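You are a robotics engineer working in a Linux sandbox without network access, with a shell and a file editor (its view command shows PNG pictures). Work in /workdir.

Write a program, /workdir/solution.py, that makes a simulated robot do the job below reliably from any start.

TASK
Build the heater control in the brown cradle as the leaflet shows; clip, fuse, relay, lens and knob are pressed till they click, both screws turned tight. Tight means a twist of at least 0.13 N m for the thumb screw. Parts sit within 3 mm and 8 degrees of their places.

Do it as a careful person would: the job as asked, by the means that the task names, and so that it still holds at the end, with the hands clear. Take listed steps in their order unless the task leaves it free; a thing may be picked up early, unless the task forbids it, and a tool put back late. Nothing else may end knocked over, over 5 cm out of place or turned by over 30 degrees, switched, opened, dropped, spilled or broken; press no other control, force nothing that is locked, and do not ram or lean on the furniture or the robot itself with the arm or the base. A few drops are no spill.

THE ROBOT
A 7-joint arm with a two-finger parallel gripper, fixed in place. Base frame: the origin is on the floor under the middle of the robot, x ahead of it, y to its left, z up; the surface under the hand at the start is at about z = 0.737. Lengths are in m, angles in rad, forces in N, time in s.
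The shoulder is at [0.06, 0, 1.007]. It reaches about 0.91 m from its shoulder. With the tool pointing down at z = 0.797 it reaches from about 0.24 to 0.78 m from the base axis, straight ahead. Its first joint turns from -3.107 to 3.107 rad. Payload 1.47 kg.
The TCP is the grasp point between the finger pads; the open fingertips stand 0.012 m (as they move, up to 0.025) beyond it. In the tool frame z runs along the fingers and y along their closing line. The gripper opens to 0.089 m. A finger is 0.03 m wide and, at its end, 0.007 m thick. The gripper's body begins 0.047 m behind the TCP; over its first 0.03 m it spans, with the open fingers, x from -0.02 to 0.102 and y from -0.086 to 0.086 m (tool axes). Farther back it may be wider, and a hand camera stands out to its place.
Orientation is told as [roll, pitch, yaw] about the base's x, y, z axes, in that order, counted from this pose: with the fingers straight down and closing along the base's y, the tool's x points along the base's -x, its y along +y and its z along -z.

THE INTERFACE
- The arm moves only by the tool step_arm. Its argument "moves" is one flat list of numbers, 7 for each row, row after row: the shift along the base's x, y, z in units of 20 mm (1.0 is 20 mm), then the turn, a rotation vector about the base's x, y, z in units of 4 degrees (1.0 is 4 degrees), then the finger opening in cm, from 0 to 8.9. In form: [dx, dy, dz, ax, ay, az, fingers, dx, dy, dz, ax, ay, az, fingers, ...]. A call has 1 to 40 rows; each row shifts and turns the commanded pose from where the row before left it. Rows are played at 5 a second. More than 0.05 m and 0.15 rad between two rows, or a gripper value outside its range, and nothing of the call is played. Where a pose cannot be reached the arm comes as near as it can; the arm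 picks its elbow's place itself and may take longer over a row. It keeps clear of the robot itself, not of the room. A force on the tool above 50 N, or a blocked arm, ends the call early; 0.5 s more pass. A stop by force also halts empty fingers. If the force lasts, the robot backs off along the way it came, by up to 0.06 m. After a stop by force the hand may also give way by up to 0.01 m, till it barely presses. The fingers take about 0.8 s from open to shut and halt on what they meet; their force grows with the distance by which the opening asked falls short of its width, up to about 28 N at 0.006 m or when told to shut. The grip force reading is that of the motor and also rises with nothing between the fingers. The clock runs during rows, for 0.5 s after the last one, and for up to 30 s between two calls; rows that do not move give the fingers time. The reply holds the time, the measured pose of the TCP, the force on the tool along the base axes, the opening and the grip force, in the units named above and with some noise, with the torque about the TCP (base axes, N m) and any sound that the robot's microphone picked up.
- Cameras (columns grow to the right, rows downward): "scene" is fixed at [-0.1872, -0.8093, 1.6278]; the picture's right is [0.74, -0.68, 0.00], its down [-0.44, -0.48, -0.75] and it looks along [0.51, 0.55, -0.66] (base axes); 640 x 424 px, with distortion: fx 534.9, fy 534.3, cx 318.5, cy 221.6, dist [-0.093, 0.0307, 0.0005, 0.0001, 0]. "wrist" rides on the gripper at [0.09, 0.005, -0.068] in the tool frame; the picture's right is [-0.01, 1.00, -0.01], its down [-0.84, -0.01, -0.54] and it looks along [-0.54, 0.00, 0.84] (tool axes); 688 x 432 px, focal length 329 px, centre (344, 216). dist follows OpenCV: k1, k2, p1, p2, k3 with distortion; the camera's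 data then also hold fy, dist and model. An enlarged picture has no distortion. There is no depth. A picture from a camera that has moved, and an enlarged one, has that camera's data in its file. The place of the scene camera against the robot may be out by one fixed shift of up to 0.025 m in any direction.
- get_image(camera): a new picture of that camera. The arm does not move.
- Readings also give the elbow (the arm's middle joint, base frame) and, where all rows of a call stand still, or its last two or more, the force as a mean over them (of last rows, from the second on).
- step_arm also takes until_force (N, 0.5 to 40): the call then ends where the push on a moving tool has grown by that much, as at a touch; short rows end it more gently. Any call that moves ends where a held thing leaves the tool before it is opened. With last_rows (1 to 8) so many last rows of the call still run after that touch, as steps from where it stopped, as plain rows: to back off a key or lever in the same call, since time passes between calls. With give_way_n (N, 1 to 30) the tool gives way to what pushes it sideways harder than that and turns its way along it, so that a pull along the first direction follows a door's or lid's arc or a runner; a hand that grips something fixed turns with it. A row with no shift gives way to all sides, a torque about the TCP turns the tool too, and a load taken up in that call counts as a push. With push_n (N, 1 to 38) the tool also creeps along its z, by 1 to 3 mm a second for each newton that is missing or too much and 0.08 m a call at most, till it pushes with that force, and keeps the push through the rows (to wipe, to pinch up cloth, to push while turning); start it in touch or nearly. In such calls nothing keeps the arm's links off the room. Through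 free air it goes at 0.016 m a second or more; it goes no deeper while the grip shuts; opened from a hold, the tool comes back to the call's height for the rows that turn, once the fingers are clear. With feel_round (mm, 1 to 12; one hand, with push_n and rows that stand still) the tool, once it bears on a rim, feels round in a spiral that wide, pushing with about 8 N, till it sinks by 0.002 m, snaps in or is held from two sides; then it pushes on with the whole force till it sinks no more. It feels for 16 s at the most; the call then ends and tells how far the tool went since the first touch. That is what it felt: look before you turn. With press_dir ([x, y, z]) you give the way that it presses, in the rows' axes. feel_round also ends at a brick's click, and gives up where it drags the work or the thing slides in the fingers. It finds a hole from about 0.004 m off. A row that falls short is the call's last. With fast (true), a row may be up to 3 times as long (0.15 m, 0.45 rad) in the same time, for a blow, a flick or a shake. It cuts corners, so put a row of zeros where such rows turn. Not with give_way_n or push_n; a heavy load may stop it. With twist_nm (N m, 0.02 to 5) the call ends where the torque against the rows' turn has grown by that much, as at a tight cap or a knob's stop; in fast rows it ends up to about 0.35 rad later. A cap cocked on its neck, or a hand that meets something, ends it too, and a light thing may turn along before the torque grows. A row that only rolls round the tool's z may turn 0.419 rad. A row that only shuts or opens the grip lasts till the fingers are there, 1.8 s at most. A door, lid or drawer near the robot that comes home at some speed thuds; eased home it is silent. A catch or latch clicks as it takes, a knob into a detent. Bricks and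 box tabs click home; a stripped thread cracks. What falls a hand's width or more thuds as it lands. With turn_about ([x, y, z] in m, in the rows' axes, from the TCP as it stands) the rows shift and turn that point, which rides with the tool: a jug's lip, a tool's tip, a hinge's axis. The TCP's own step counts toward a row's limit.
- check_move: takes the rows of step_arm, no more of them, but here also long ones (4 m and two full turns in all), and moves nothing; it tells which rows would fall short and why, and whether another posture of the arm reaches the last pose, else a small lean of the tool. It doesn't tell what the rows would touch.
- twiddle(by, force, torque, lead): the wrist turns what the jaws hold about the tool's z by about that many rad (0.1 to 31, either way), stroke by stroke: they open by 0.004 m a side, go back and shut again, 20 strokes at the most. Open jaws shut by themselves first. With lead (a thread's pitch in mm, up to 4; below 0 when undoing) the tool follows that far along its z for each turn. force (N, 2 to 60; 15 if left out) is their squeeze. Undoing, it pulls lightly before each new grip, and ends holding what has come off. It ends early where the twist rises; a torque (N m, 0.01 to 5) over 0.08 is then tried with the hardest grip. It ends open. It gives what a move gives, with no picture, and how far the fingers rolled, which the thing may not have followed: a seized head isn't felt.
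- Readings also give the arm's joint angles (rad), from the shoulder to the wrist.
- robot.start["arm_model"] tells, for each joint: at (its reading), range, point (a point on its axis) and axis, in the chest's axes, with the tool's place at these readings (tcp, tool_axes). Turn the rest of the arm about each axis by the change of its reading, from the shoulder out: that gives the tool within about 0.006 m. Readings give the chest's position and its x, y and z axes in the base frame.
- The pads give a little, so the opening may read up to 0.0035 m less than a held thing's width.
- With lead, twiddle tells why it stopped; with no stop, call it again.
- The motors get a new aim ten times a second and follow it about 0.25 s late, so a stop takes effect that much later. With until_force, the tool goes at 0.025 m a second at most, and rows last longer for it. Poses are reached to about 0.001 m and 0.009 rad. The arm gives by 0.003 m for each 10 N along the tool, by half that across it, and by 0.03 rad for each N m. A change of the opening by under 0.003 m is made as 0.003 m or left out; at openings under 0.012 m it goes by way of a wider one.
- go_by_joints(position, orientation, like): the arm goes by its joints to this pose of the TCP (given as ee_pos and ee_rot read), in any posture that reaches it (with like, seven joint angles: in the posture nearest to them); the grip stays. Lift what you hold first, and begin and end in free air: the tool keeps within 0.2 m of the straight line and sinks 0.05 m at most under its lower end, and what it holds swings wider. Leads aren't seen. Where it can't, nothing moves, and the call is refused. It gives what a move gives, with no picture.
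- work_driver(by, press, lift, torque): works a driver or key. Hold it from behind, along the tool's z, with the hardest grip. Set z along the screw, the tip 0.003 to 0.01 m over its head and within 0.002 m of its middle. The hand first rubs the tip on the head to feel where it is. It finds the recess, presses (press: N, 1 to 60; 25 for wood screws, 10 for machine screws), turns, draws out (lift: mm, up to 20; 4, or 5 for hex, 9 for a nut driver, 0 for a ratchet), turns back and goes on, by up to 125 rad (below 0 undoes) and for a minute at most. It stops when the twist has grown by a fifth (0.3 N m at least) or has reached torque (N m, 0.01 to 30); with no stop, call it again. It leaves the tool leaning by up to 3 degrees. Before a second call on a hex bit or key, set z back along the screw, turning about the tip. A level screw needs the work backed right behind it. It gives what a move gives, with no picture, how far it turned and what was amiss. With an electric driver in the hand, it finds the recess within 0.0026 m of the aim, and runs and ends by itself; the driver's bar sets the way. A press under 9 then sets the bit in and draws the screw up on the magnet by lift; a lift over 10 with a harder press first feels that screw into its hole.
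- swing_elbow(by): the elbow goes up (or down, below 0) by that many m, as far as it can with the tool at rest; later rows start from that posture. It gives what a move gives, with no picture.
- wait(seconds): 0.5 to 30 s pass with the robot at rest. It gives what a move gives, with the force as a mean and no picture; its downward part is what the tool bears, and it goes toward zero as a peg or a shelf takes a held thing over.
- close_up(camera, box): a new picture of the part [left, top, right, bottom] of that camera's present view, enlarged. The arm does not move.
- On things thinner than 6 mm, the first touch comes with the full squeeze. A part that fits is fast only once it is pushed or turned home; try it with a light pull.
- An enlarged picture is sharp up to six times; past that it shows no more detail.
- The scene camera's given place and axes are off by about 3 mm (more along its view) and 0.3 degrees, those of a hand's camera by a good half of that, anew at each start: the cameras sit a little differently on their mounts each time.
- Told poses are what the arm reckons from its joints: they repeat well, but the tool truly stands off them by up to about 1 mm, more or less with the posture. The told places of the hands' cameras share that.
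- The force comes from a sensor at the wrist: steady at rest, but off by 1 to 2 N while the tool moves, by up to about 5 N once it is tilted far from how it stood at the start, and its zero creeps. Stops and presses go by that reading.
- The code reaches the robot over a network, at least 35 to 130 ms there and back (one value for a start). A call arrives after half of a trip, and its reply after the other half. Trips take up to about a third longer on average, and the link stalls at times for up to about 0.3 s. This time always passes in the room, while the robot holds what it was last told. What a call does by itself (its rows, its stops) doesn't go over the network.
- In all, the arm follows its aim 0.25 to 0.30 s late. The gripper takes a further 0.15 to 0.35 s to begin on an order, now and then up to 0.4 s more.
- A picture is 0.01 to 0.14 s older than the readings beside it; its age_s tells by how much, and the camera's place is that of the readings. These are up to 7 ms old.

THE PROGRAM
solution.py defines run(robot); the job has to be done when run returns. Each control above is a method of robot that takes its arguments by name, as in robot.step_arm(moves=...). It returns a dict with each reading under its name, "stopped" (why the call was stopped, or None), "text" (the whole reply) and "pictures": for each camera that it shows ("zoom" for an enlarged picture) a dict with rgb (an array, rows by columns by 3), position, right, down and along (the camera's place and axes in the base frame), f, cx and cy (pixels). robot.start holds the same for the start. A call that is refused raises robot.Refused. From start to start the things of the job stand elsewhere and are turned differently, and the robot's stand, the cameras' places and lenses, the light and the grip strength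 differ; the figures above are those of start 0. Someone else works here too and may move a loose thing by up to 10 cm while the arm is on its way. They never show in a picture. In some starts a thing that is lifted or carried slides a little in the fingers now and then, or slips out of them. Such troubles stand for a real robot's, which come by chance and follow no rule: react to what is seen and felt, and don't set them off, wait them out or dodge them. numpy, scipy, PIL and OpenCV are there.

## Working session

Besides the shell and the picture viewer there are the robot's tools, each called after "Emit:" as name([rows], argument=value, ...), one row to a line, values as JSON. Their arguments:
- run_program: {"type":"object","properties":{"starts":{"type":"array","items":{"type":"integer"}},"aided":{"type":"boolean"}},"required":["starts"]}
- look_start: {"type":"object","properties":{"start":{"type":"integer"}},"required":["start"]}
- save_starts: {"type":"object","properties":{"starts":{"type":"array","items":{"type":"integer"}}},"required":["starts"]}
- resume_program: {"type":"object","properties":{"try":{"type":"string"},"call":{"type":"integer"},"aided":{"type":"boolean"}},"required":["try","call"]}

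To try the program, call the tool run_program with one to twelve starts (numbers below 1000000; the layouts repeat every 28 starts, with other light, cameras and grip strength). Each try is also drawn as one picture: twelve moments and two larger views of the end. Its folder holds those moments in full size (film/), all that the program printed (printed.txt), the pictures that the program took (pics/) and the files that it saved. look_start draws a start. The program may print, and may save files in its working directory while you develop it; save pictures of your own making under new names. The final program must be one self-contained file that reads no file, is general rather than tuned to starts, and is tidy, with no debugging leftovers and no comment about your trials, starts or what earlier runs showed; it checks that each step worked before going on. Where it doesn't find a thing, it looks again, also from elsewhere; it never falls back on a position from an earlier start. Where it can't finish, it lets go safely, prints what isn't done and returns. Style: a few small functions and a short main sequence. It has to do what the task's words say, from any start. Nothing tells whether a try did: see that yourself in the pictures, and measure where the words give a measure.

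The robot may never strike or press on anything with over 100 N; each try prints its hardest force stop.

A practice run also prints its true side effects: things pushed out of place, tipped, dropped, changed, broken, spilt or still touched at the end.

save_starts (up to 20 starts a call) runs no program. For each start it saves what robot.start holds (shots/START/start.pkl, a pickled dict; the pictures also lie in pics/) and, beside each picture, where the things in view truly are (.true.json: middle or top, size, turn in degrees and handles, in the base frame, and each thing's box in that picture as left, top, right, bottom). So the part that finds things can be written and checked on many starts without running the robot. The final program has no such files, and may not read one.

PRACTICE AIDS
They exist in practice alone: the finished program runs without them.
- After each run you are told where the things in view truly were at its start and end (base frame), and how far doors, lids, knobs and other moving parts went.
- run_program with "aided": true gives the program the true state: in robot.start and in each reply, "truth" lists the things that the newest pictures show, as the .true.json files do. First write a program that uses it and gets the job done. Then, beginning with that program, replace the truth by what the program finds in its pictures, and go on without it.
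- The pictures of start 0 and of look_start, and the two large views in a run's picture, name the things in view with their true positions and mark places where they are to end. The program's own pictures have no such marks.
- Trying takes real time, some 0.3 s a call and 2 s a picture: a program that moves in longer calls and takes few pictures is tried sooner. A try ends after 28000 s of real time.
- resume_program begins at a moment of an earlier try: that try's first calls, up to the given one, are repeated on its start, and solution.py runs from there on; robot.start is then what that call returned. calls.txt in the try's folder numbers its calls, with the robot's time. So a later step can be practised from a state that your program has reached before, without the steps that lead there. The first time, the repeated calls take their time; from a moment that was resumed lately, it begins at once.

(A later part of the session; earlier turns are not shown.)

Emit:
run_program(starts=[32,33,34,35,36,37,38,39])

```text
start 32: the program ran to its end; ended at 1485 s after 742 calls; force stops 0; side effects: none; picture: runs/048_start32/film.png
truly, at the start (base frame, m): grey chassis middle [0.274, 0.715, 0.761], turned 84.0 degrees; ceramic terminal block middle [0.153, 0.577, 0.749], turned 175.0 degrees; brass terminal middle [0.584, 0.459, 0.753], turned -74.0 degrees; brass terminal middle [0.365, 0.386, 0.753], turned 152.0 degrees; brass terminal middle [0.548, 0.532, 0.753], turned -72.0 degrees; bimetal cut-out middle [0.326, 0.464, 0.752], turned 25.0 degrees; yellow capacitor middle [0.092, 0.517, 0.752], turned 149.0 degrees; cord grommet middle [0.195, 0.622, 0.752], turned 0.0 degrees; cord grommet middle [0.006, 0.603, 0.752], turned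 -128.0 degrees; neon lamp middle [0.652, 0.125, 0.755], turned -107.0 degrees; white cam spindle middle [0.259, 0.411, 0.768], turned 160.0 degrees; green reset plunger middle [0.57, 0.267, 0.771], turned -41.0 degrees; cream cover middle [0.646, 0.34, 0.756], turned 98.0 degrees; copper saddle clip middle [0.201, 0.539, 0.749], turned 107.0 degrees; red fuse carrier middle [0.534, 0.489, 0.748], turned 127.0 degrees; blue relay middle [0.211, 0.473, 0.752], turned -122.0 degrees
truly, at the end (base frame, m): grey chassis middle [0.421, 0.473, 0.767], turned -41.0 degrees; cord grommet middle [0.487, 0.415, 0.761], turned -42.0 degrees; cream cover middle [0.421, 0.473, 0.774], turned -42.0 degrees; thumb screw middle [0.462, 0.414, 0.789], turned 173.0 degrees; thumb screw middle [0.381, 0.532, 0.789], turned -16.0 degrees; amber lens middle [0.482, 0.438, 0.791], turned -103.0 degrees; dial knob middle [0.454, 0.444, 0.799], turned -41.0 degrees
ALL DONE

start 33: the program ran to its end; ended at 1519 s after 745 calls; force stops 0; side effects: none; picture: runs/048_start33/film.png
truly, at the start (base frame, m): grey chassis middle [0.724, 0.323, 0.758], turned -110.0 degrees; ceramic terminal block middle [0.566, 0.283, 0.746], turned -95.0 degrees; brass terminal middle [0.355, -0.285, 0.75], turned -46.0 degrees; brass terminal middle [0.335, -0.031, 0.75], turned 71.0 degrees; brass terminal middle [0.557, -0.318, 0.75], turned 72.0 degrees; bimetal cut-out middle [0.608, 0.07, 0.748], turned -139.0 degrees; yellow capacitor middle [0.621, 0.184, 0.749], turned 179.0 degrees; cord grommet middle [0.457, -0.077, 0.748], turned -28.0 degrees; cord grommet middle [0.473, 0.059, 0.748], turned 86.0 degrees; neon lamp middle [0.711, -0.073, 0.752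], turned 45.0 degrees; white cam spindle middle [0.442, 0.287, 0.767], turned 5.0 degrees; green reset plunger middle [0.484, -0.267, 0.77], turned -89.0 degrees; cream cover middle [0.698, -0.394, 0.753], turned 163.0 degrees; copper saddle clip middle [0.601, -0.016, 0.745], turned -78.0 degrees; red fuse carrier middle [0.403, 0.184, 0.744], turned 117.0 degrees; blue relay middle [0.411, 0.231, 0.748], turned -90.0 degrees
truly, at the end (base frame, m): grey chassis middle [0.534, -0.021, 0.765], turned -89.0 degrees; cord grommet middle [0.536, -0.119, 0.759], turned -89.0 degrees; cream cover middle [0.534, -0.021, 0.773], turned -89.0 degrees; thumb screw middle [0.516, -0.098, 0.79], turned 133.0 degrees; thumb screw middle [0.552, 0.057, 0.79], turned -47.0 degrees; amber lens middle [0.552, -0.096, 0.793], turned -21.0 degrees; dial knob middle [0.535, -0.07, 0.801], turned -86.0 degrees
block: the block has moved
block: the block is not where it was
ALL DONE

start 34: the program ran to its end; ended at 1611 s after 791 calls; force stops 0; side effects: none; picture: runs/048_start34/film.png
truly, at the start (base frame, m): grey chassis middle [0.353, 0.637, 0.752], turned -144.0 degrees; ceramic terminal block middle [0.444, 0.511, 0.741], turned -78.0 degrees; brass terminal middle [0.727, 0.127, 0.745], turned -46.0 degrees; brass terminal middle [0.501, 0.193, 0.745], turned -168.0 degrees; brass terminal middle [0.757, 0.074, 0.745], turned 75.0 degrees; bimetal cut-out middle [0.266, 0.538, 0.744], turned -157.0 degrees; yellow capacitor middle [0.311, 0.476, 0.744], turned 134.0 degrees; cord grommet middle [0.324, 0.735, 0.744], turned -150.0 degrees; cord grommet middle [0.438, 0.17, 0.744], turned 17.0 degrees; neon lamp middle [0.404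, 0.37, 0.747], turned -48.0 degrees; white cam spindle middle [0.181, 0.521, 0.76], turned 64.0 degrees; green reset plunger middle [0.637, 0.097, 0.763], turned -51.0 degrees; cream cover middle [0.826, 0.12, 0.748], turned 111.0 degrees; red fuse carrier middle [0.279, 0.414, 0.74], turned 70.0 degrees; blue relay middle [0.581, 0.552, 0.744], turned 4.0 degrees; thumb screw middle [0.715, 0.297, 0.744], turned 68.0 degrees
truly, at the end (base frame, m): grey chassis middle [0.522, 0.324, 0.758], turned -50.0 degrees; cord grommet middle [0.466, 0.392, 0.753], turned 130.0 degrees; green reset plunger middle [0.466, 0.368, 0.765], turned 2.0 degrees; cream cover middle [0.522, 0.324, 0.766], turned -50.0 degrees; thumb screw middle [0.553, 0.26, 0.781], turned 116.0 degrees; thumb screw middle [0.492, 0.388, 0.781], turned 145.0 degrees; amber lens middle [0.577, 0.281, 0.783], turned 29.0 degrees; dial knob middle [0.55, 0.29, 0.791], turned -51.0 degrees
block: the block has moved
block: the block is not where it was
ALL DONE

start 35: the program ran to its end; ended at 1633 s after 818 calls; force stops 0; side effects: none; picture: runs/048_start35/film.png
truly, at the start (base frame, m): grey chassis middle [0.404, 0.578, 0.752], turned 103.0 degrees; ceramic terminal block middle [0.341, 0.405, 0.741], turned -137.0 degrees; brass terminal middle [0.469, 0.111, 0.745], turned -116.0 degrees; brass terminal middle [0.615, 0.358, 0.745], turned 28.0 degrees; brass terminal middle [0.432, 0.319, 0.756], turned -58.0 degrees; bimetal cut-out middle [0.433, 0.254, 0.743], turned 77.0 degrees; yellow capacitor middle [0.26, 0.642, 0.744], turned -119.0 degrees; cord grommet middle [0.5, 0.471, 0.743], turned -80.0 degrees; cord grommet middle [0.212, 0.524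, 0.743], turned -41.0 degrees; neon lamp middle [0.728, 0.096, 0.747], turned 79.0 degrees; white cam spindle middle [0.175, 0.576, 0.76], turned 153.0 degrees; green reset plunger middle [0.604, 0.094, 0.763], turned -49.0 degrees; cream cover middle [0.798, 0.11, 0.748], turned -55.0 degrees; copper saddle clip middle [0.264, 0.345, 0.74], turned -118.0 degrees; red fuse carrier middle [0.318, 0.312, 0.739], turned 34.0 degrees; blue relay middle [0.512, 0.419, 0.743], turned -145.0 degrees
truly, at the end (base frame, m): grey chassis middle [0.482, 0.317, 0.758], turned -48.0 degrees; cord grommet middle [0.543, 0.249, 0.753], turned -49.0 degrees; green reset plunger middle [0.423, 0.359, 0.765], turned 15.0 degrees; cream cover middle [0.483, 0.316, 0.766], turned -49.0 degrees; thumb screw middle [0.449, 0.382, 0.782], turned -98.0 degrees; thumb screw middle [0.516, 0.251, 0.782], turned 7.0 degrees; amber lens middle [0.54, 0.274, 0.784], turned 175.0 degrees; dial knob middle [0.512, 0.282, 0.792], turned -49.0 degrees
lens: the lens is not where it was
ALL DONE

start 36: the program ran to its end; ended at 1519 s after 769 calls; force stops 0; side effects: none; picture: runs/048_start36/film.png
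truly, at the start (base frame, m): grey chassis middle [0.099, 0.713, 0.752], turned 63.0 degrees; ceramic terminal block middle [-0.059, 0.487, 0.741], turned -178.0 degrees; brass terminal middle [0.257, 0.359, 0.745], turned -9.0 degrees; brass terminal middle [0.595, 0.38, 0.745], turned 108.0 degrees; brass terminal middle [0.526, 0.079, 0.745], turned 38.0 degrees; bimetal cut-out middle [0.127, 0.426, 0.744], turned -165.0 degrees; yellow capacitor middle [-0.003, 0.633, 0.744], turned -87.0 degrees; cord grommet middle [0.047, 0.558, 0.744], turned -26.0 degrees; cord grommet middle [0.365, 0.5, 0.744], turned 62.0 degrees; neon lamp middle [0.497, 0.255, 0.747], turned -137.0 degrees; white cam spindle middle [-0.147, 0.651, 0.76], turned 3.0 degrees; green reset plunger middle [0.44, 0.229, 0.762], turned -38.0 degrees; cream cover middle [0.458, 0.377, 0.748], turned 38.0 degrees; copper saddle clip middle [-0.091, 0.689, 0.741], turned -60.0 degrees; red fuse carrier middle [-0.126, 0.592, 0.74], turned -126.0 degrees; blue relay middle [0.197, 0.584, 0.744], turned -34.0 degrees
truly, at the end (base frame, m): grey chassis middle [0.28, 0.428, 0.758], turned -38.0 degrees; cord grommet middle [0.347, 0.376, 0.753], turned -38.0 degrees; cream cover middle [0.28, 0.428, 0.765], turned -38.0 degrees; thumb screw middle [0.238, 0.482, 0.78], turned -130.0 degrees; thumb screw middle [0.322, 0.374, 0.78], turned 125.0 degrees; amber lens middle [0.341, 0.398, 0.782], turned -146.0 degrees; dial knob middle [0.314, 0.402, 0.79], turned -38.0 degrees
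clip: the arm stopped on its way (stopped in row 7: the held thing left the tool; the commanded pose is now the measured one)
clip: the arm stopped on its way (stopped in row 24: the held thing left the tool; the commanded pose is now the measured one)
ALL DONE

start 37: the program ran to its end; ended at 1502 s after 749 calls; force stops 0; side effects: none; picture: runs/048_start37/film.png
truly, at the start (base frame, m): grey chassis middle [0.493, 0.333, 0.768], turned -21.0 degrees; ceramic terminal block middle [0.321, 0.273, 0.755], turned -69.0 degrees; brass terminal middle [0.27, -0.002, 0.76], turned 5.0 degrees; brass terminal middle [0.511, -0.168, 0.76], turned 65.0 degrees; brass terminal middle [0.314, -0.01, 0.76], turned -91.0 degrees; bimetal cut-out middle [0.694, 0.292, 0.758], turned 126.0 degrees; yellow capacitor middle [0.384, 0.102, 0.758], turned 119.0 degrees; cord grommet middle [0.408, 0.209, 0.758], turned 122.0 degrees; cord grommet middle [0.553, -0.051, 0.758], turned -130.0 degrees; neon lamp middle [0.568, -0.286, 0.762], turned 45.0 degrees; white cam spindle middle [0.478, 0.434, 0.776], turned -28.0 degrees; green reset plunger middle [0.407, -0.271, 0.779], turned -91.0 degrees; cream cover middle [0.291, -0.332, 0.763], turned 83.0 degrees; copper saddle clip middle [0.621, 0.096, 0.755], turned -64.0 degrees; red fuse carrier middle [0.546, 0.199, 0.754], turned 150.0 degrees; blue relay middle [0.563, 0.086, 0.758], turned 96.0 degrees
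truly, at the end (base frame, m): grey chassis middle [0.467, -0.026, 0.774], turned -91.0 degrees; cord grommet middle [0.465, -0.124, 0.769], turned -91.0 degrees; cord grommet middle [0.469, 0.072, 0.769], turned 89.0 degrees; green reset plunger middle [0.451, 0.051, 0.781], turned -54.0 degrees; cream cover middle [0.467, -0.026, 0.783], turned -91.0 degrees; thumb screw middle [0.446, -0.103, 0.8], turned 52.0 degrees; thumb screw middle [0.488, 0.051, 0.8], turned -82.0 degrees; amber lens middle [0.482, -0.103, 0.802], turned 178.0 degrees; dial knob middle [0.466, -0.075, 0.811], turned -91.0 degrees; heater control leaflet middle [0.786, 0.039, 0.874], turned -81.0 degrees
knob: the knob has moved
knob: the knob is not where it was
ALL DONE

start 38: the program ran to its end; ended at 1739 s after 846 calls; force stops 0; side effects: none; picture: runs/048_start38/film.png
truly, at the start (base frame, m): grey chassis middle [0.486, 0.19, 0.754], turned 37.0 degrees; ceramic terminal block middle [0.31, 0.306, 0.742], turned 72.0 degrees; brass terminal middle [0.571, 0.021, 0.746], turned -33.0 degrees; brass terminal middle [0.6, -0.018, 0.746], turned -150.0 degrees; brass terminal middle [0.521, -0.057, 0.746], turned 9.0 degrees; bimetal cut-out middle [0.569, 0.407, 0.745], turned 112.0 degrees; yellow capacitor middle [0.47, 0.386, 0.745], turned -31.0 degrees; cord grommet middle [0.365, 0.035, 0.745], turned 13.0 degrees; cord grommet middle [0.296, -0.053, 0.745], turned -95.0 degrees; neon lamp middle [0.32, -0.437, 0.748], turned -94.0 degrees; white cam spindle middle [0.413, 0.414, 0.762], turned -107.0 degrees; green reset plunger middle [0.418, -0.26, 0.765], turned -87.0 degrees; cream cover middle [0.57, -0.302, 0.749], turned -11.0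 degrees; copper saddle clip middle [0.406, -0.115, 0.742], turned 168.0 degrees; red fuse carrier middle [0.349, 0.21, 0.741], turned 26.0 degrees; blue relay middle [0.72, 0.231, 0.745], turned -142.0 degrees
truly, at the end (base frame, m): grey chassis middle [0.458, -0.01, 0.76], turned -87.0 degrees; cream cover middle [0.458, -0.01, 0.768], turned -87.0 degrees; thumb screw middle [0.445, -0.084, 0.784], turned -50.0 degrees; thumb screw middle [0.472, 0.063, 0.784], turned -89.0 degrees; amber lens middle [0.478, -0.081, 0.786], turned 158.0 degrees; dial knob middle [0.461, -0.056, 0.795], turned -86.0 degrees; heater control leaflet middle [0.764, -0.006, 0.86], turned -87.0 degrees
clip: the arm stopped on its way (stopped in row 7: the held thing left the tool; the commanded pose is now the measured one)
relay: the arm stopped on its way (stopped in row 21: the held thing left the tool; the commanded pose is now the measured one)
ALL DONE

start 39: the program ran to its end; ended at 1563 s after 750 calls; force stops 0; side effects: none; picture: runs/048_start39/film.png
truly, at the start (base frame, m): grey chassis middle [0.176, 0.54, 0.766], turned -78.0 degrees; ceramic terminal block middle [0.099, 0.324, 0.754], turned 25.0 degrees; brass terminal middle [0.646, 0.076, 0.758], turned -88.0 degrees; brass terminal middle [0.574, 0.162, 0.758], turned 138.0 degrees; brass terminal middle [0.319, 0.145, 0.752], turned -8.0 degrees; bimetal cut-out middle [0.37, 0.545, 0.757], turned 68.0 degrees; yellow capacitor middle [0.077, 0.382, 0.757], turned 130.0 degrees; cord grommet middle [0.254, 0.401, 0.757], turned 144.0 degrees; cord grommet middle [0.375, 0.46, 0.757], turned 5.0 degrees; neon lamp middle [0.738, 0.207, 0.76], turned 159.0 degrees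; white cam spindle middle [0.192, 0.335, 0.773], turned -43.0 degrees; green reset plunger middle [0.541, 0.1, 0.776], turned -41.0 degrees; cream cover middle [0.683, 0.147, 0.761], turned -33.0 degrees; copper saddle clip middle [0.345, 0.133, 0.754], turned 14.0 degrees; red fuse carrier middle [0.253, 0.218, 0.753], turned -144.0 degrees; blue relay middle [0.287, 0.272, 0.757], turned 108.0 degrees
truly, at the end (base frame, m): grey chassis middle [0.39, 0.304, 0.771], turned -41.0 degrees; green reset plunger middle [0.327, 0.338, 0.778], turned 38.0 degrees; cream cover middle [0.39, 0.304, 0.779], turned -41.0 degrees; thumb screw middle [0.432, 0.245, 0.794], turned -12.0 degrees; thumb screw middle [0.349, 0.363, 0.794], turned 6.0 degrees; amber lens middle [0.451, 0.27, 0.797], turned -140.0 degrees; dial knob middle [0.423, 0.275, 0.805], turned -41.0 degrees
ALL DONE
```

```bash
cd /workdir/dev; ls; cat build.sh; wc -l src/*; ./sm '048*'
```

```text
_sol.py
build.sh
chaos.py
chaosr.py
e.py
e1.py
ed.py
exp1.py
explore_lib.py
hook.py
jb.py
jb2.py
jh.py
lg
lib.py
m1.py
m2.py
m3.py
m4.py
m5.py
m6.py
measure.py
mont.py
mv.py
names.py
o1
o2
pr.py
sm
src
st1.py
sv.py
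t.py
t1.py
t2.py
t2_.py
t3.py
t4.py
t_.py
t_change.py
test_plan.py
tx
x.py
y.py
#!/bin/bash
# build.sh [extra files...] : development build;  build.sh final : the finished program
cd /workdir
if [ "$1" = final ]; then cat dev/src/*.py | grep -v '#DEV' > solution.py; else cat dev/src/*.py dev/hook.py "$@" > solution.py; fi
python3 -c "import ast;ast.parse(open('solution.py').read())" && wc -l solution.py
   226 src/a_geometry.py
   123 src/b_kit.py
   160 src/c_vision.py
   209 src/d_arm.py
   212 src/e_bench.py
   163 src/f_setup.py
   426 src/g_search.py
   188 src/h_grip.py
   324 src/i_handle.py
   128 src/j_main.py
  2159 total
048_start32 t1481 c87 r1604 rack 57 0.79 [280.93 -83.32 -0.02] [ 0. -0.01 0.02]|chas (-0.0)|bloc (1.4) P3(-0.1)|term (-0.3)|term (0.1)|term (-0.4)|cut- (0.3)|clip p (0.8) P17(-0.3)|capa (-0.0)|rela p (0.9) P27(-0.1)|fuse p (1.2) P15(-0.1)|grom x3(1.7) P13(-0.3)|grom (2.7) P20(-0.3)|plun (-0.6)|spin (-0.3)|lamp (-0.0)|cove (-0.2)|scre r (5.2)|scre r (5.1)|lens (0.5) P17(-0.1)|knob (1.5) P26(-0.2) seat[0.6, 0.4, 0.1, 1.0]
048_start33 t1516 c92 r1583 rack 53 0.79 [252.3 -74.82 -0.03] [ 0. -0. 0.]|chas (-0.1)|bloc <94 block has moved> <96 block is not where it was> (0.8)|term (-0.0)|term (-0.1)|term (0.1)|cut- x2(-0.2)|clip p p (1.6) P18(-0.3)|capa (-0.0)|rela p (1.1) P28(-0.0)|fuse p (3.4) P12(0.1)|grom (2.8) P12(-0.1)|grom (3.0) P16(-0.2)|plun (-0.6)|spin (-0.1)|lamp (1.0) P24(0.3)|cove (0.8)|scre r (6.0)|scre r (4.8)|lens (0.6) P18(0.3)|knob (1.3) P18(-0.2) seat[0.5, 0.5, 0.1, 1.8]
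048_start34 t1608 c108 r1718 rack 66 0.8 [281.11 -83.13 -0.05] [-0. -0.01 0.01]|chas p (0.0)|bloc <113 block has moved> <115 block is not where it was> x3(0.7)|term (0.0)|term (-0.1)|term (-0.1)|cut- (-0.2)|clip p (1.4) P16(-0.4)|capa (-0.2)|rela p p (1.4) P29(-0.2)|fuse p p (0.7) P10(-0.3)|grom (2.6) P17(-0.6)|grom p (2.5) P11(0.2)|plun (-0.2)|spin (-0.7)|lamp x2(-0.3)|cove D (-0.1)|scre r (5.0)|scre r (5.1)|lens (0.6) P22(-0.3)|knob (1.1) P16(-0.4) seat[0.0, -0.5, 0.0, 1.5]
048_start35 t1629 c208 r1705 rack 61 0.78 [272.41 -80.84 -0.01] [-0.01 -0. 0.04]|chas p (-0.5)|bloc (0.6)|term (0.1)|term (-0.4)|term (-0.3)|cut- (0.6)|clip p (1.8) P14(-0.3)|capa (-0.8)|rela p (0.8) P24(-0.3)|fuse p p (1.2) P10(0.1)|grom (2.8) P18(-0.2)|grom (2.6) P20(-0.4)|plun (-0.9)|spin (-0.3)|lamp (-0.4)|cove (-0.6)|scre r (4.5)|scre r (4.3)|lens D D D <713 lens is not where it was> (0.8) P20(0.0)|knob (1.2) P27(-0.3) seat[-0.5, 0.2, 0.1, 0.5]
048_start36 t1515 c98 r1544 rack 60 0.81 [290.57 -86.03 -0.04] [-0. -0.01 0. ]|chas (0.3)|bloc (0.6)|term (-0.1)|term (-0.0)|term x2(-0.2)|cut- (-0.0)|clip p <223 arm stopped on its way (stopped in r> <238 arm stopped on its way (stopped in r> p p (1.3) P16(-0.3)|capa (-0.1)|rela p (1.4) P24(-0.4)|fuse p (3.0) P15(-0.1)|grom (3.0) P23(-0.5)|grom (2.0) P13(-0.3)|plun (-1.1)|spin (-0.4)|lamp (-0.0)|cove (0.1)|scre p r (4.0)|scre r (4.0)|lens (0.4) P17(-0.1)|knob (1.1) P28(-0.5) seat[-0.3, 0.1, 0.1, 1.1]
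048_start37 t1499 c90 r1589 rack 59 0.82 [252.25 -74.65 -0.02] [-0. -0.03 -0.04]|chas (0.1)|bloc (1.1) P0(-0.1)|term (-0.2)|term (0.1)|term (0.1)|cut- (0.4)|clip p (1.1) P16(-0.4)|capa (-0.0)|rela p (1.5) P21(-0.1)|fuse p x2(1.2) P13(-0.1)|grom (2.7) P12(-0.2)|grom (2.7) P15(-0.1)|plun (-0.1)|spin x2(-0.1)|lamp (0.3)|cove (0.2)|scre r (6.1)|scre r (5.9)|lens (0.7) P20(0.1)|knob <703 knob has moved> <705 knob is not where it was> (1.1) P26(-0.4) seat[0.2, 0.4, 0.1, 1.3]
048_start38 t1736 c118 r1753 rack 58 0.83 [268.13 -79.42 -0.03] [ 0. 0. -0.01]|chas (0.1)|bloc (0.9)|term (0.5)|term (0.1)|term (1.4) P-0(0.0)|cut- x3(0.0)|clip <242 arm stopped on its way (stopped in r> p p (1.2) P13(-0.1)|capa (0.2)|rela p p <381 arm stopped on its way (stopped in r> p x2(1.5) P24(-0.3)|fuse p p (0.9) P13(-0.2)|grom (2.7) P19(0.2)|grom (2.5) P14(0.3)|plun (-0.1)|spin (-0.1)|lamp (0.2)|cove (0.0)|scre r (5.9)|scre p r (5.8)|lens (0.5) P22(-0.0)|knob (1.1) P15(-0.4) seat[-0.2, -0.3, 0.1, 0.4]
048_start39 t1560 c116 r1687 rack 64 0.77 [278.23 -82.38 -0.03] [-0.01 0.01 -0.03]|chas (-0.3)|bloc (0.5)|term (-0.0)|term (0.2)|term p p x2(0.1)|cut- x2(0.4)|clip p (1.1) P20(-0.5)|capa (0.1)|rela p (3.5) P21(-0.4)|fuse p (1.2) P13(-0.1)|grom (2.5) P13(-0.4)|grom (2.8) P12(-0.3)|plun x2(-0.1)|spin (-0.2)|lamp (-0.1)|cove (-0.2)|scre r (5.7)|scre r (5.3)|lens (0.7) P28(-0.3)|knob (1.5) P18(-0.5) seat[-0.1, -0.0, 0.1, 1.2]
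```

```bash
cd /workdir/dev; cat lg; cat tx; ls -d ../*/048* ../048* 2>/dev/null; ./lg 048_start36 200 | head -70
```

```text
#!/bin/bash
# lg RUN [from-call] [exclude-regex]
awk -v f=${2:-0} '{n=substr($1,2)+0; if ($1 ~ /^\[/ && n>=f) print}' /workdir/runs/$1/log.txt | grep -Ev "${3:-SAVE|identify}" | sed -E 's/^\[([0-9]+) t[0-9]+ c[0-9]+ r[0-9]+\]/\1/; s/ +/ /g; s/\[ /[/g; s/ \]/]/g; s/([ \[-])0\./\1./g' | cut -c1-200
#!/bin/bash
awk -v a=$2 -v b=$3 '/^=== /{n=$2; if(n>=a&&n<=b) printf "\n"} n>=a&&n<=b && !/chest|joints allow|^elbow|wrist_torque/ {printf "%s ", $0}' /workdir/runs/$1/text.txt | sed -E 's/ee_//g; s/joint angles/q/; s/ft_force/F/; s/grip_width/w/; s/finger_force/ff/; s/, / /g; s/step_arm//; s/; the commanded pose now.*//' | cut -c1-${4:-330}; echo
../runs/048_start32
../runs/048_start33
../runs/048_start34
../runs/048_start35
../runs/048_start36
../runs/048_start37
../runs/048_start38
../runs/048_start39
201 aside clip merit .28 w 12.4 mid [-8. . 22.8] | f/l [30. -5.] lift 4.5 gap 8 tw -103 | f/l [-. 66.] lift 1.9 gap 5 tw -132
203 take clip 203 .92 foot -.0 [-. 1. -.] [.07 -.16 -.]
206 shut 12.4 12.35 [.22 -. .45] [-.4 . .2]
207 hold clip 207 .92 [-.03 -.43 .] [-.01 -.07 -.05] 12.4
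211 put [.38 -.33 .02] [-.1 2.2 1.1]
215 grip clip merit .87 w 12.4 mid [-. -. 19.5] | f/l [-. .] lift .0 gap 8 tw -92 | f/l [-128. .] lift .8 gap 8 tw 12
217 take clip 217 .9 foot -.0 [. -. 1.] [.06 .02 -.]
220 shut 12.4 12.35 [-.21 .23 .37] [-.2 . .6]
221 hold clip 221 .73 [-.02 -.34 .] [. -.07 .04] 12.4
223 TROUBLE the arm stopped on its way (stopped in row 7: the held thing left the tool; the commanded pose is now the measured one)
225 fallen 198 225 .08
230 aside clip merit .38 w 12.4 mid [-8. . 22.8] | f/l [-198. -5.] lift 4.5 gap 8 tw 100 | f/l [-. 66.] lift 1.9 gap 5 tw -132
232 take clip 232 .94 foot -.0 [-. 1. -.] [-.08 .07 -.]
235 shut 12.4 12.35 [-.1 .35 -.02] [-.1 .2 .4]
236 hold clip 236 .88 [-. -.11 .] [-. -.01 -.03] 12.4
238 TROUBLE the arm stopped on its way (stopped in row 24: the held thing left the tool; the commanded pose is now the measured one)
240 fallen 198 240 .08
245 aside clip merit .44 w 12.4 mid [-9.7 -. 21.1] | f/l [-185. -5.] lift 1.8 gap 8 tw 86 | f/l [30. 66.] lift .4 gap 5 tw -151
248 take clip 248 .92 foot -.0 [-. . -1.] [-.2 -.21 .]
251 shut 12.4 12.35 [.37 -.17 -.45] [.1 .1 .3]
252 hold clip 252 .78 [-.4 .19 .] [-. .04 .06] 12.4
257 put [.33 .02 .06] [.2 1.5 1.6]
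261 aside clip merit .42 w 12.4 mid [-8. . 22.8] | f/l [31. -5.] lift 4.5 gap 8 tw -112 | f/l [30. 66.] lift 1.9 gap 5 tw -151
263 take clip 263 .91 foot -.0 [-. 1. -.] [.1 -.36 -.]
266 shut 12.4 12.35 [.36 .86 .24] [-.2 -.2 .2]
267 hold clip 267 .9 [-.14 -.16 .] [-.01 -.05 -.08] 12.4
270 put [-.31 .4 .2] [.4 1.5 1.3]
274 grip clip merit .81 w 12.4 mid [-. -. 19.5] | f/l [30. .] lift .0 gap 8 tw -122 | f/l [-128. .] lift .8 gap 8 tw 12
276 take clip 276 .89 foot -.0 [. -. 1.] [-.14 -.22 -.]
279 shut 12.4 12.35 [-.32 .11 -.03] [-.1 .1 .4]
280 hold clip 280 .75 [-.31 -.12 .] [. -.06 -.] 12.4
283 hold clip 283 .78 [-. .01 -.04] [-.01 -.16 .01] 12.4
284 host chassis 284 .86 [-.63 .46 -.02] [-.04 -.06 .01]
284 host cut-out 284 .82 [-.97 .4 -.02] [-.04 -.05 -.04]
285 settle [-.05 .43 -.08] [.23 -.3 .05]
286 settle [.45 .03 -.08] [-.11 -.02 .05]
287 settle [-.75 -.37 -.28] [-.11 -.02 .05]
288 settle [-.55 -.37 -.48] [-.11 .1 .05]
289 down 0 [-.22 .63 1.29] [-.4 -1.2 4.8]
294 settle [-.09 -.13 .13] [.11 -.29 -.]
295 touch [-.09 -.03 1.53]
301 HEARD : snap
301 press True [-.19 -.93 -.27] [.1 -.5 16.1] [-2.06 -4.22 -10.19]
303 there clip 303 .93 .99
303 seat clip [-.08 -.53 .03] 1.3
307 grip capacitor merit .80 w 7.4 mid [3. . 25.9] | f/l [-87. .] lift .0 gap 8 tw 3 | f/l [-38. .] lift 5.6 gap 8 tw -82
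309 take capacitor 309 .95 foot .0 [. . 1.] [-.13 .25 .]
312 shut 7.6 7.43 [.04 .04 -.29] [-.3 -.2 .]
313 hold capacitor 313 .87 [-.15 .28 -.] [.01 -.02 -.] 7.6
316 hold capacitor 316 .81 [-. .14 -.42] [.01 2.96 -.03] 7.2
317 host chassis 317 .9 [-.52 .51 .02] [-.03 -.07 -.06]
318 settle [.22 -.81 -.06] [-.14 -.07 -.27]
319 settle [.22 -.61 .04] [-.14 -.07 -.27]
320 settle [.12 .79 .04] [.2 .22 .19]
321 settle [.42 -.61 -.06] [.2 .22 .19]
322 down 0 [.31 -.57 -.12] [-.2 -.7 2.8]
325 there capacitor 325 .91 .96
325 seat capacitor [.22 -.2 .06] .11
333 marks relay 331 [1. . .]: 1.0 [-1. -. -.]: 5.5 [. 1. .]: 1.8 [-. -1. -.]: 1.4 [. . 1.]: 1.7 [-. -. -1.]: 17.9
333 aside relay merit .71 w 22.3 mid [-4.6 . 21.2] | f/l [-34. -10.] lift .2 gap 8 tw -59 | f/l [-30. 61.] lift .9 gap 8 tw -135
335 take relay 335 .9 foot -.03 [1. . -.] [.2 .12 -.01]
338 shut 22.4 22.29 [-.55 -.09 -.95] [-.5 -.7 .1]
339 hold relay 339 .88 [-.12 .25 -.] [-. -. .08] 22.4
343 put [.6 -.06 -.53] [-.9 1.4 .7]
347 grip relay merit .34 w 16.7 mid [-. . 33.5] | f/l [-120. .] lift .0 gap 8 tw 13 | f/l [-128. .] lift 10.7 gap 8 tw 9
349 take relay 349 .95 foot -.0 [-. -. 1.] [.06 .14 .]
352 shut 16.8 16.72 [-.7 -.17 -.84] [.1 -.1 .1]
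353 hold relay 353 .82 [-.36 .15 .] [.04 -.03 -.03] 16.8
356 hold relay 356 .91 [-. -.59 .59] [-.03 -.01 .] 16.8
357 host chassis 357 .88 [-.08 .46 -.02] [-.02 -.01 -.01]
```

```bash
cd /workdir/dev; cat src/a_geometry.py src/b_kit.py
```

```text
"""Builds the heater control in its cradle, step by step as the leaflet shows.

Lengths are in mm and angles in degrees; a pose is a 4 x 4 matrix. Every thing is located by
fitting the edges of its model to pictures from the wrist camera.
"""
import contextlib
import copy
import functools
import itertools
from dataclasses import dataclass

import cv2
import numpy as np
from scipy.spatial import KDTree
from scipy.spatial.transform import Rotation

X, Y, Z = np.eye(3)


# ---------------------------------------------------------------- geometry

def shift(x=0.0, y=0.0, z=0.0):
    pose = np.eye(4)
    pose[:3, 3] = x, y, z
    return pose


def turn(vector):
    """The pose of a rotation vector in degrees."""
    pose = np.eye(4)
    pose[:3, :3] = cv2.Rodrigues(np.radians(np.asarray(vector, float)))[0]
    return pose


def scaled(factor):
    return np.diag([factor, factor, factor, 1.0])


def tipped(start, goal):
    """The least turn that takes one direction to another."""
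    axis = np.cross(start, goal)
    return turn(np.degrees(np.arctan2(length(axis), start @ goal)) * (unit(axis) if length(axis) > 1e-9 else X))


def rotation_vector(pose):
    return Rotation.from_matrix(pose[:3, :3]).as_rotvec(degrees=True)


def inverse(pose):
    return np.linalg.inv(pose)


def angle(a, b):
    """How far two poses are turned against each other."""
    return np.degrees(np.arccos(np.clip((np.sum(a[:3, :3] * b[:3, :3]) - 1) / 2, -1, 1)))


def apply(pose, points):
    return np.asarray(points) @ pose[:3, :3].T + pose[:3, 3]


def unit(vectors):
    return vectors / (np.linalg.norm(vectors, axis=-1, keepdims=True) + 1e-12)


def length(vectors):
    return np.linalg.norm(vectors, axis=-1)


def dot(a, b):
    return (a * b).sum(-1)


def heading(vector):
    return np.degrees(np.arctan2(vector[1], vector[0]))


def wrap(degrees):
    return (degrees + 180) % 360 - 180


def nudged(pose, step, pivot):
    """The pose shifted by step[:3] and turned by step[3:6], both in the frame `pivot`."""
    return pivot @ shift(*step[:3]) @ turn(step[3:6]) @ inverse(pivot) @ pose


def spaced(low, high, pitch):
    count = max(1, int((high - low) / pitch + 0.51))
    return low + (np.arange(count) + 0.5) * (high - low) / count


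def grid(*axes):
    return np.stack(np.meshgrid(*axes, indexing="ij"), -1)


# ---------------------------------------------------------------- shapes

@dataclass
class Solid:
    """A convex body less its holes. A row of `edges` holds a point, the tangent, the normals
    of the two faces that meet there, and the radius by which the edge is rounded."""
    planes: np.ndarray
    corners: np.ndarray
    edges: np.ndarray
    colour: str = None
    holes: tuple = ()

    def moved(self, pose):
        planes = self.planes @ inverse(pose)
        turned = [self.edges[:, i:i + 3] @ pose[:3, :3].T for i in (3, 6, 9)]
        edges = np.column_stack([apply(pose, self.edges[:, :3]), *map(unit, turned),
                                 self.edges[:, 12] * length(pose[:3, 0])])
        return Solid(planes / length(planes[:, :3])[:, None], apply(pose, self.corners), edges,
                     self.colour, tuple(hole.moved(pose) for hole in self.holes))

    def contains(self, points):
        inside = (points @ self.planes[:, :3].T + self.planes[:, 3]).max(1) < 0
        for hole in self.holes:
            inside &= ~hole.contains(points)
        return inside

    def span(self, eye, rays):
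        """Where the rays from `eye` enter and leave the body, in lengths of each ray."""
        slope = self.planes[:, :3] @ rays.T + 1e-12
        cut = -(self.planes[:, :3] @ eye + self.planes[:, 3])[:, None] / slope
        enter = np.where(slope < 0, cut, 0).max(0)
        leave = np.where(slope > 0, cut, np.inf).min(0)
        for hole in self.holes:
            start, end = hole.span(eye, rays)
            enter = np.where((start <= enter) & (enter < end), end, enter)
        return enter, leave


def box(width, depth, z, colour=None, at=(0, 0), rounding=0.0, holes=()):
    middle = np.array([*at, (z[0] + z[1]) / 2])
    half = np.array([width, depth, z[1] - z[0]]) / 2
    normals = np.vstack([np.eye(3), -np.eye(3)])
    edges = []
    for along, a, b in ((X, Y, Z), (Y, Z, X), (Z, X, Y)):
        reach = half @ along - rounding
        for u, v in itertools.product((a, -a), (b, -b)):
            edges += [[*(middle + (u + v) * (half - rounding) + t * along), *along, *u, *v, rounding]
                      for t in spaced(-reach, reach, 0.8 + reach / 50)]
    corners = middle + half * np.array(list(itertools.product((-1, 1), repeat=3)))
    planes = np.column_stack([normals, -normals @ middle - np.tile(half, 2)])
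    return Solid(planes, corners, np.array(edges), colour, tuple(holes))


def rod(diameter, z, colour=None, at=(0, 0), tip=None, holes=()):
    """An upright cylinder, or a cone whose upper end has the diameter `tip`."""
    radii = diameter / 2, (tip or diameter) / 2
    angles = spaced(0, 2 * np.pi, np.pi / (8 if diameter < 10 else 16))
    out = np.column_stack([np.cos(angles), np.sin(angles), 0 * angles])
    normals = unit(out * (z[1] - z[0]) + Z * (radii[0] - radii[1]))
    rims = [[*at, height] + radius * out for height, radius in zip(z, radii)]
    edges = [[*point, *np.cross(Z, outward), *normal, *cap, 0]
             for rim, cap in zip(rims, (-Z, Z)) for point, outward, normal in zip(rim, out, normals)]
    if tip is None and colour:
        edges += [[*at, height, *way, *np.zeros(6), radii[0]]
                  for height in spaced(*z, 1.0) for way in (Z, -Z)]
    sides = np.column_stack([normals, -dot(normals, rims[0])])
    planes = np.vstack([sides, [*-Z, z[0]], [*Z, -z[1]]])
    return Solid(planes, np.vstack(rims), np.array(edges), colour, tuple(holes))


class Shape:
    """A union of solids."""

    def __init__(self, solids, scale=1.0):
        self.solids = [solid.moved(scaled(scale)) for solid in solids]
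        self.corners = np.vstack([solid.corners for solid in self.solids])
        self.low, self.high = self.corners.min(0), self.corners.max(0)
        self.middle = (self.low + self.high) / 2
        self.radius = length(self.corners - self.middle).max()
        edges = np.vstack([body.edges for solid in self.solids for body in (solid, *solid.holes)])
        self.edges = edges[self.creased(edges)]

    def contains(self, points):
        return np.any([solid.contains(points) for solid in self.solids], axis=0)

    def lying(self, pose):
        """The pose's orientation, with the shape's middle over the origin and its lowest point at zero."""
        return shift(*-apply(pose, self.middle)[:2], -apply(pose, self.corners)[:, 2].min()) @ pose

    def hull(self, margin):
        """Points on its edges, and the same points spread outward by a margin in x and y."""
        points = self.edges[:, :3] + (self.edges[:, 6:9] + self.edges[:, 9:12]) * self.edges[:, 12:]
        growth = 2 * margin / (self.high - self.low) * (1, 1, 0)
        return np.vstack([points + share * growth * (points - self.middle) for share in (0.3, 1)])

    def room(self, margin):
        """Points on the faces of the box round it, with a margin in x and y."""
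        low, high = self.low - margin * (X + Y), self.high + margin * (X + Y)
        points = grid(*(np.linspace(a, b, int((b - a) / 2) + 2) for a, b in zip(low, high)))
        return points[((points == low) | (points == high)).any(-1)]

    def creased(self, edges):
        """Which edges of the single solids are edges of the union too."""
        a, b = edges[:, 6:9], edges[:, 9:12]
        corner = edges[:, :3] + (a + b) * edges[:, 12:]
        quadrants = sum(self.contains(corner + 0.1 * (i * a + j * b))
                        for i, j in itertools.product((-1, 1), repeat=2))
        return (quadrants % 2 == 1) | (length(a) == 0) | (np.abs(dot(a, b)) > 0.01)

    def depths(self, eye, rays):
        """For each solid and ray, how many ray lengths from `eye` they meet."""
        spans = [solid.span(eye, rays) for solid in self.solids]
        return np.array([np.where(enter < leave, enter, np.inf) for enter, leave in spans])

    def hides(self, eye, points, slack=0.5):
        rays = points - eye
        return (1 - self.depths(eye, rays).min(0)) * length(rays) > slack

    def contour(self, eye):
        """Points, tangents and weights of the edges that show from `eye`."""
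        point, tangent, a, b = (self.edges[:, i:i + 3] for i in (0, 3, 6, 9))
        radius, sight = self.edges[:, 12:], unit(eye - point)
        flank = length(a) == 0
        outline = flank | ((dot(a, sight) > 0) != (dot(b, sight) > 0))
        aside = unit(np.cross(tangent, sight))
        aside *= np.where(dot(aside, a + b) < 0, -1, 1)[:, None]
        point = point + radius * np.where(outline[:, None], aside, unit(a + b))
        shown = ~self.hides(eye, point + aside * radius * np.where(flank, 0.03, 0.45 * outline)[:, None],
                            0.5 + radius[:, 0] * ~outline)
        weight = np.where(outline | (radius[:, 0] == 0), 1.0, 0.3)
        return point[shown], tangent[shown], weight[shown]


# ---------------------------------------------------------------- the kit, at its nominal size

def pocket(width, depth, top, at):
    return box(width + 4, depth + 4, (4, top), "grey", at, holes=[box(width, depth, (4, top + 0.01), at=at)])


def socket(outer, inner, top, at):
    return rod(outer, (4, top), "grey", at, holes=[rod(inner, (4, top + 0.01), at=at)])


def capped(diameter, z, colour, tip, at=(0, 0)):
    """A cylinder from z[0] to z[1] that tapers from there to z[2]."""
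    return [rod(diameter, z[:2], colour, at), rod(diameter, z[1:], colour, at, tip)]


POSTS = (-72, 18), (72, -18)
RACK_PLACES = {"lamp": [(-69, 24, 8), (-23, 24, 8)], "plunger": [(-23, 24, 8)], "lens": [(69, -24, 14.5)],
               "screw": [(23, 24, 6.9), (69, 24, 6.9)], "terminal": [(x, -24, 11.4) for x in (-69, -23, 23)]}

CRADLE = [box(231.7, 84, (0, 12), "brown", holes=[box(191, 59.1, (6, 12.01))]),
          rod(14, (12, 12.12), "white", (-106.8, -9)),
          *[rod(7, (12, 13), "steel", (x, y), 4) for x in (-107, 107) for y in (-32, 32)]]
RACK = [box(184, 88, (0, 17), "slate",
            holes=[*[rod(d, (8, 17.01), at=(x, y)) for d, x, y in
                     ((9, -69, 24), (9.7, -23, 24), (5, 23, 24), (5, 69, 24), (9.8, 69, -24))],
                   *[box(9.2, 9.2, (11.4, 17.01), at=(x, -24)) for x in (-69, -23, 23)]]),
        *[rod(7, (17, 18), "steel", (x, 0), 4) for x in (-84, 84)]]
LEAFLET = [box(400, 1, (0, 280)).moved(turn(-28 * X)), box(400, 170, (0, 2), at=(0, 85))]
CHASSIS = [box(190, 58, (0, 13), "grey", holes=[box(190.02, 11.2, (8, 13.01)), box(184, 52, (4, 13.01))]),
           pocket(19, 43, 9, (-53, 0)), pocket(11, 33, 9, (-28, 0)), pocket(10, 31, 9, (-6, 0)),
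           pocket(19, 25, 9, (17, -9)), pocket(19, 9, 9, (17, 16)),
           pocket(11, 17, 8, (-86, 0)), pocket(11, 17, 8, (86, 0)),
           socket(13.2, 8.8, 16, (-72, -16)), socket(13.2, 8.8, 10, (71, 15)),
           *[socket(9.2, 4.3, 36.6, at) for at in POSTS], *capped(4.9, (4, 9, 10), "grey", 3, (46, 0)),
           *[box(5, 5, (4, 19), "grey", (x, y), 0.8) for x in (-89.45, 89.45) for y in (-23.45, 23.45)]]
COVER = [box(190, 58, (0, 27), "cream",
             holes=[*[rod(d, (23.99, 27.01), at=at) for d, at in
                      ((5.5, POSTS[0]), (5.5, POSTS[1]), (10.4, (-72, -16)), (8, (46, 0)), (8.9, (71, 15)))],
                    box(190.02, 11, (-0.01, 5.6)), box(184, 52, (-0.01, 24))])]


@dataclass
class Kind:
    solids: list
    hold: tuple             # width, depth, bottom and top of the piece that the jaws take
    jaws: tuple             # the axes along which the jaws may close to fit it; none if it is round
    ups: tuple              # which of its directions can point up when it lies loose
    alike: int = 1          # how many turns about its z count as the same
    marks: tuple = ()       # faces of a plain box that show print or works
    clicks: bool = False


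KINDS = {
    "rack": Kind(RACK, (), (), (Z,)),
    "chassis": Kind(CHASSIS, (110, 58, 0, 13), (Y,), (Z,)),
    "block": Kind([box(18, 42, (0, 13), "ivory", rounding=0.3,
                       holes=[box(9, 9, (6, 13.01), at=(0, y)) for y in (-14, 0, 14)])],
                  (18, 42, 0, 13), (X, Y), (Z, X, Y, -Z), 2),
    "terminal": Kind([box(8, 8, (0, 17), "brass", rounding=0.3), *capped(7.2, (17, 20, 21), "steel", 5.9)],
                     (8, 8, 0, 17), (X, Y), (Z, X, -Z), 4),
    "cut-out": Kind([box(8.9, 30, (0, 18), "iron"), box(0.02, 23, (3, 15), "works", (-4.45, 0))],
                    (9, 30, 0, 18), (X, Y), (Z, X, -X, Y), marks=(-X, -Y)),
    "clip": Kind([box(13.3, 11.8, (13, 14.7), "copper"), *[box(1.7, 11.8, (0, 13), "copper", (x, 0)) for x in (-5.8, 5.8)]],
                 (13.3, 11.8, 0, 14.7), (X,), (Y, Z, X, -Z), 2, clicks=True),
    "capacitor": Kind([box(18, 8, (0, 19), "yellow", rounding=1)], (18, 8, 0, 19), (X, Y), (Z, Y, X), 2),
    "relay": Kind([box(18, 24, (0, 24), "blue", rounding=1)], (18, 24, 0, 24), (X, Y), (X, Z), 2, (Z,), True),
    "fuse": Kind([box(10, 32, (0, 21), "red", rounding=1)], (10, 32, 0, 21), (X, Y), (X, Z, Y), 2, (Z,), True),
    "grommet": Kind([box(10, 16, (0, 18), "black", rounding=1.2),
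                     rod(9, (5, 16), "black").moved(shift(z=9) @ turn(90 * Y))],
                    (10, 16, 0, 18), (Y,), (Z, Y, X, unit(Z - 0.37 * X), unit(Y - 0.29 * X))),
    "plunger": Kind([*capped(8.3, (1, 38.7, 42), "green", 5.2), rod(7.1, (0, 1), "green", tip=8.3)],
                    (8.3, 8.3, 16, 38.5), (), (Z, X), 18),
    "spindle": Kind([rod(26, (0, 7.5), "white"), rod(18, (7.5, 10), "white"),
                     *capped(6, (10, 50.8, 52.4), "white", 4)], (6, 6, 18, 50), (), (Z, unit(X - 0.23 * Z)), 18),
    "lamp": Kind([rod(8, (0, 9.7), "gloss"), *capped(7.3, (9.7, 20.6, 23.9), "amber", 5)],
                 (7.3, 7.3, 10, 21), (), (Z, X), 18),
    "cover": Kind(COVER, (130, 58, 0, 27), (Y,), (Z,)),
    "screw": Kind([rod(3.8, (0, 10.3), "steel"), rod(10, (10.3, 15.3), "steel"), rod(17.9, (15.3, 25.4), "steel")],
                  (18, 18, 15.5, 25.4), (), (X, -Z, unit(X + 0.46 * Z)), 18),
    "knob": Kind([rod(27.9, (0, 13.2), "black"), *capped(26.4, (13.2, 16.4, 18), "black", 23),
                  box(1.6, 9.4, (18, 18.12), "white", (0, 6.4))], (27.6, 27.6, 0, 16), (), (Z, X, -Z), 1, (Z,), True),
    "lens": Kind([rod(8, (0, 2.5), "orange"), *capped(13, (2.5, 10.6, 13.2), "orange", 10)],
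                 (13, 13, 2.6, 10.6), (), (Z, X, -Z), 18, clicks=True),
}

# The least and the most of red over green, green over blue, and lightness over the ground's, as logarithms.
COLOURS = {
    "black": ((-0.3, -0.2, -3), (0.2, 0.3, -0.05)), "slate": ((-0.2, -0.25, -0.9), (0.12, 0.12, 0.2)),
    "iron": ((-0.3, -0.2, -0.8), (0.2, 0.3, 0.6)), "grey": ((-0.2, -0.22, -0.6), (0.14, 0.14, 0.9)),
    "cream": ((-0.12, -0.02, -0.1), (0.18, 0.4, 3)), "blue": ((-1.2, -1.2, -3), (0.02, -0.13, 3)),
    "red": ((0.45, -0.3, -3), (2, 0.35, 3)), "orange": ((0.2, 0.35, -0.7), (1, 2, 3)),
    "amber": ((0.08, 0.2, -0.7), (0.7, 1.1, 3)), "copper": ((-0.15, 0.1, -3), (0.8, 0.8, 0.8)),
    "brass": ((-0.35, 0.18, -3), (0.65, 1, 0.9)), "yellow": ((-0.14, 0.35, -0.4), (0.35, 2, 3)),
    "green": ((-2, 0, -3), (-0.25, 1, 3)), "works": ((-0.35, -0.2, -3), (0.4, 1.1, 1.2)),
    "gloss": ((-0.4, -0.2, -3), (0.5, 0.4, -0.05)),
    **dict.fromkeys(("steel", "white", "ivory"), ((-0.16, -0.2, -0.2), (0.18, 0.28, 3))),
}


@dataclass
class Seat:
    name: str
    place: tuple            # in the chassis's frame
    hosts: tuple = ("chassis",)
    yaw: float = 0.0
    drop: float = 0.0       # how far over it the hand may stop, for the sake of a deeper grip


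STEPS = [
    Seat("chassis", (0, 0, 0), ("cradle",)),
    Seat("block", (-53, 0, 4), drop=2.4),
    *[Seat("terminal", (-53, y, 10), ("chassis", "block")) for y in (14, 0, -14)],
    Seat("cut-out", (-6, 0, 4)),
    Seat("clip", (-6, 0, 9), ("chassis", "cut-out")),
    Seat("capacitor", (17, 16, 4)), Seat("relay", (17, -9, 4)), Seat("fuse", (-28, 0, 4)),
    Seat("grommet", (-86, 0, 4), yaw=180), Seat("grommet", (86, 0, 4)),
    Seat("plunger", (-72, -16, 4)), Seat("spindle", (46, 0, 4)), Seat("lamp", (71, 15, 4)),
    Seat("cover", (0, 0, 13)),
    *[Seat("screw", (*post, 29.2), ("cover",)) for post in POSTS],
    Seat("lens", (71, 15, 37.5), ("cover",)), Seat("knob", (46, 0, 43.2), ("cover", "spindle")),
]
```

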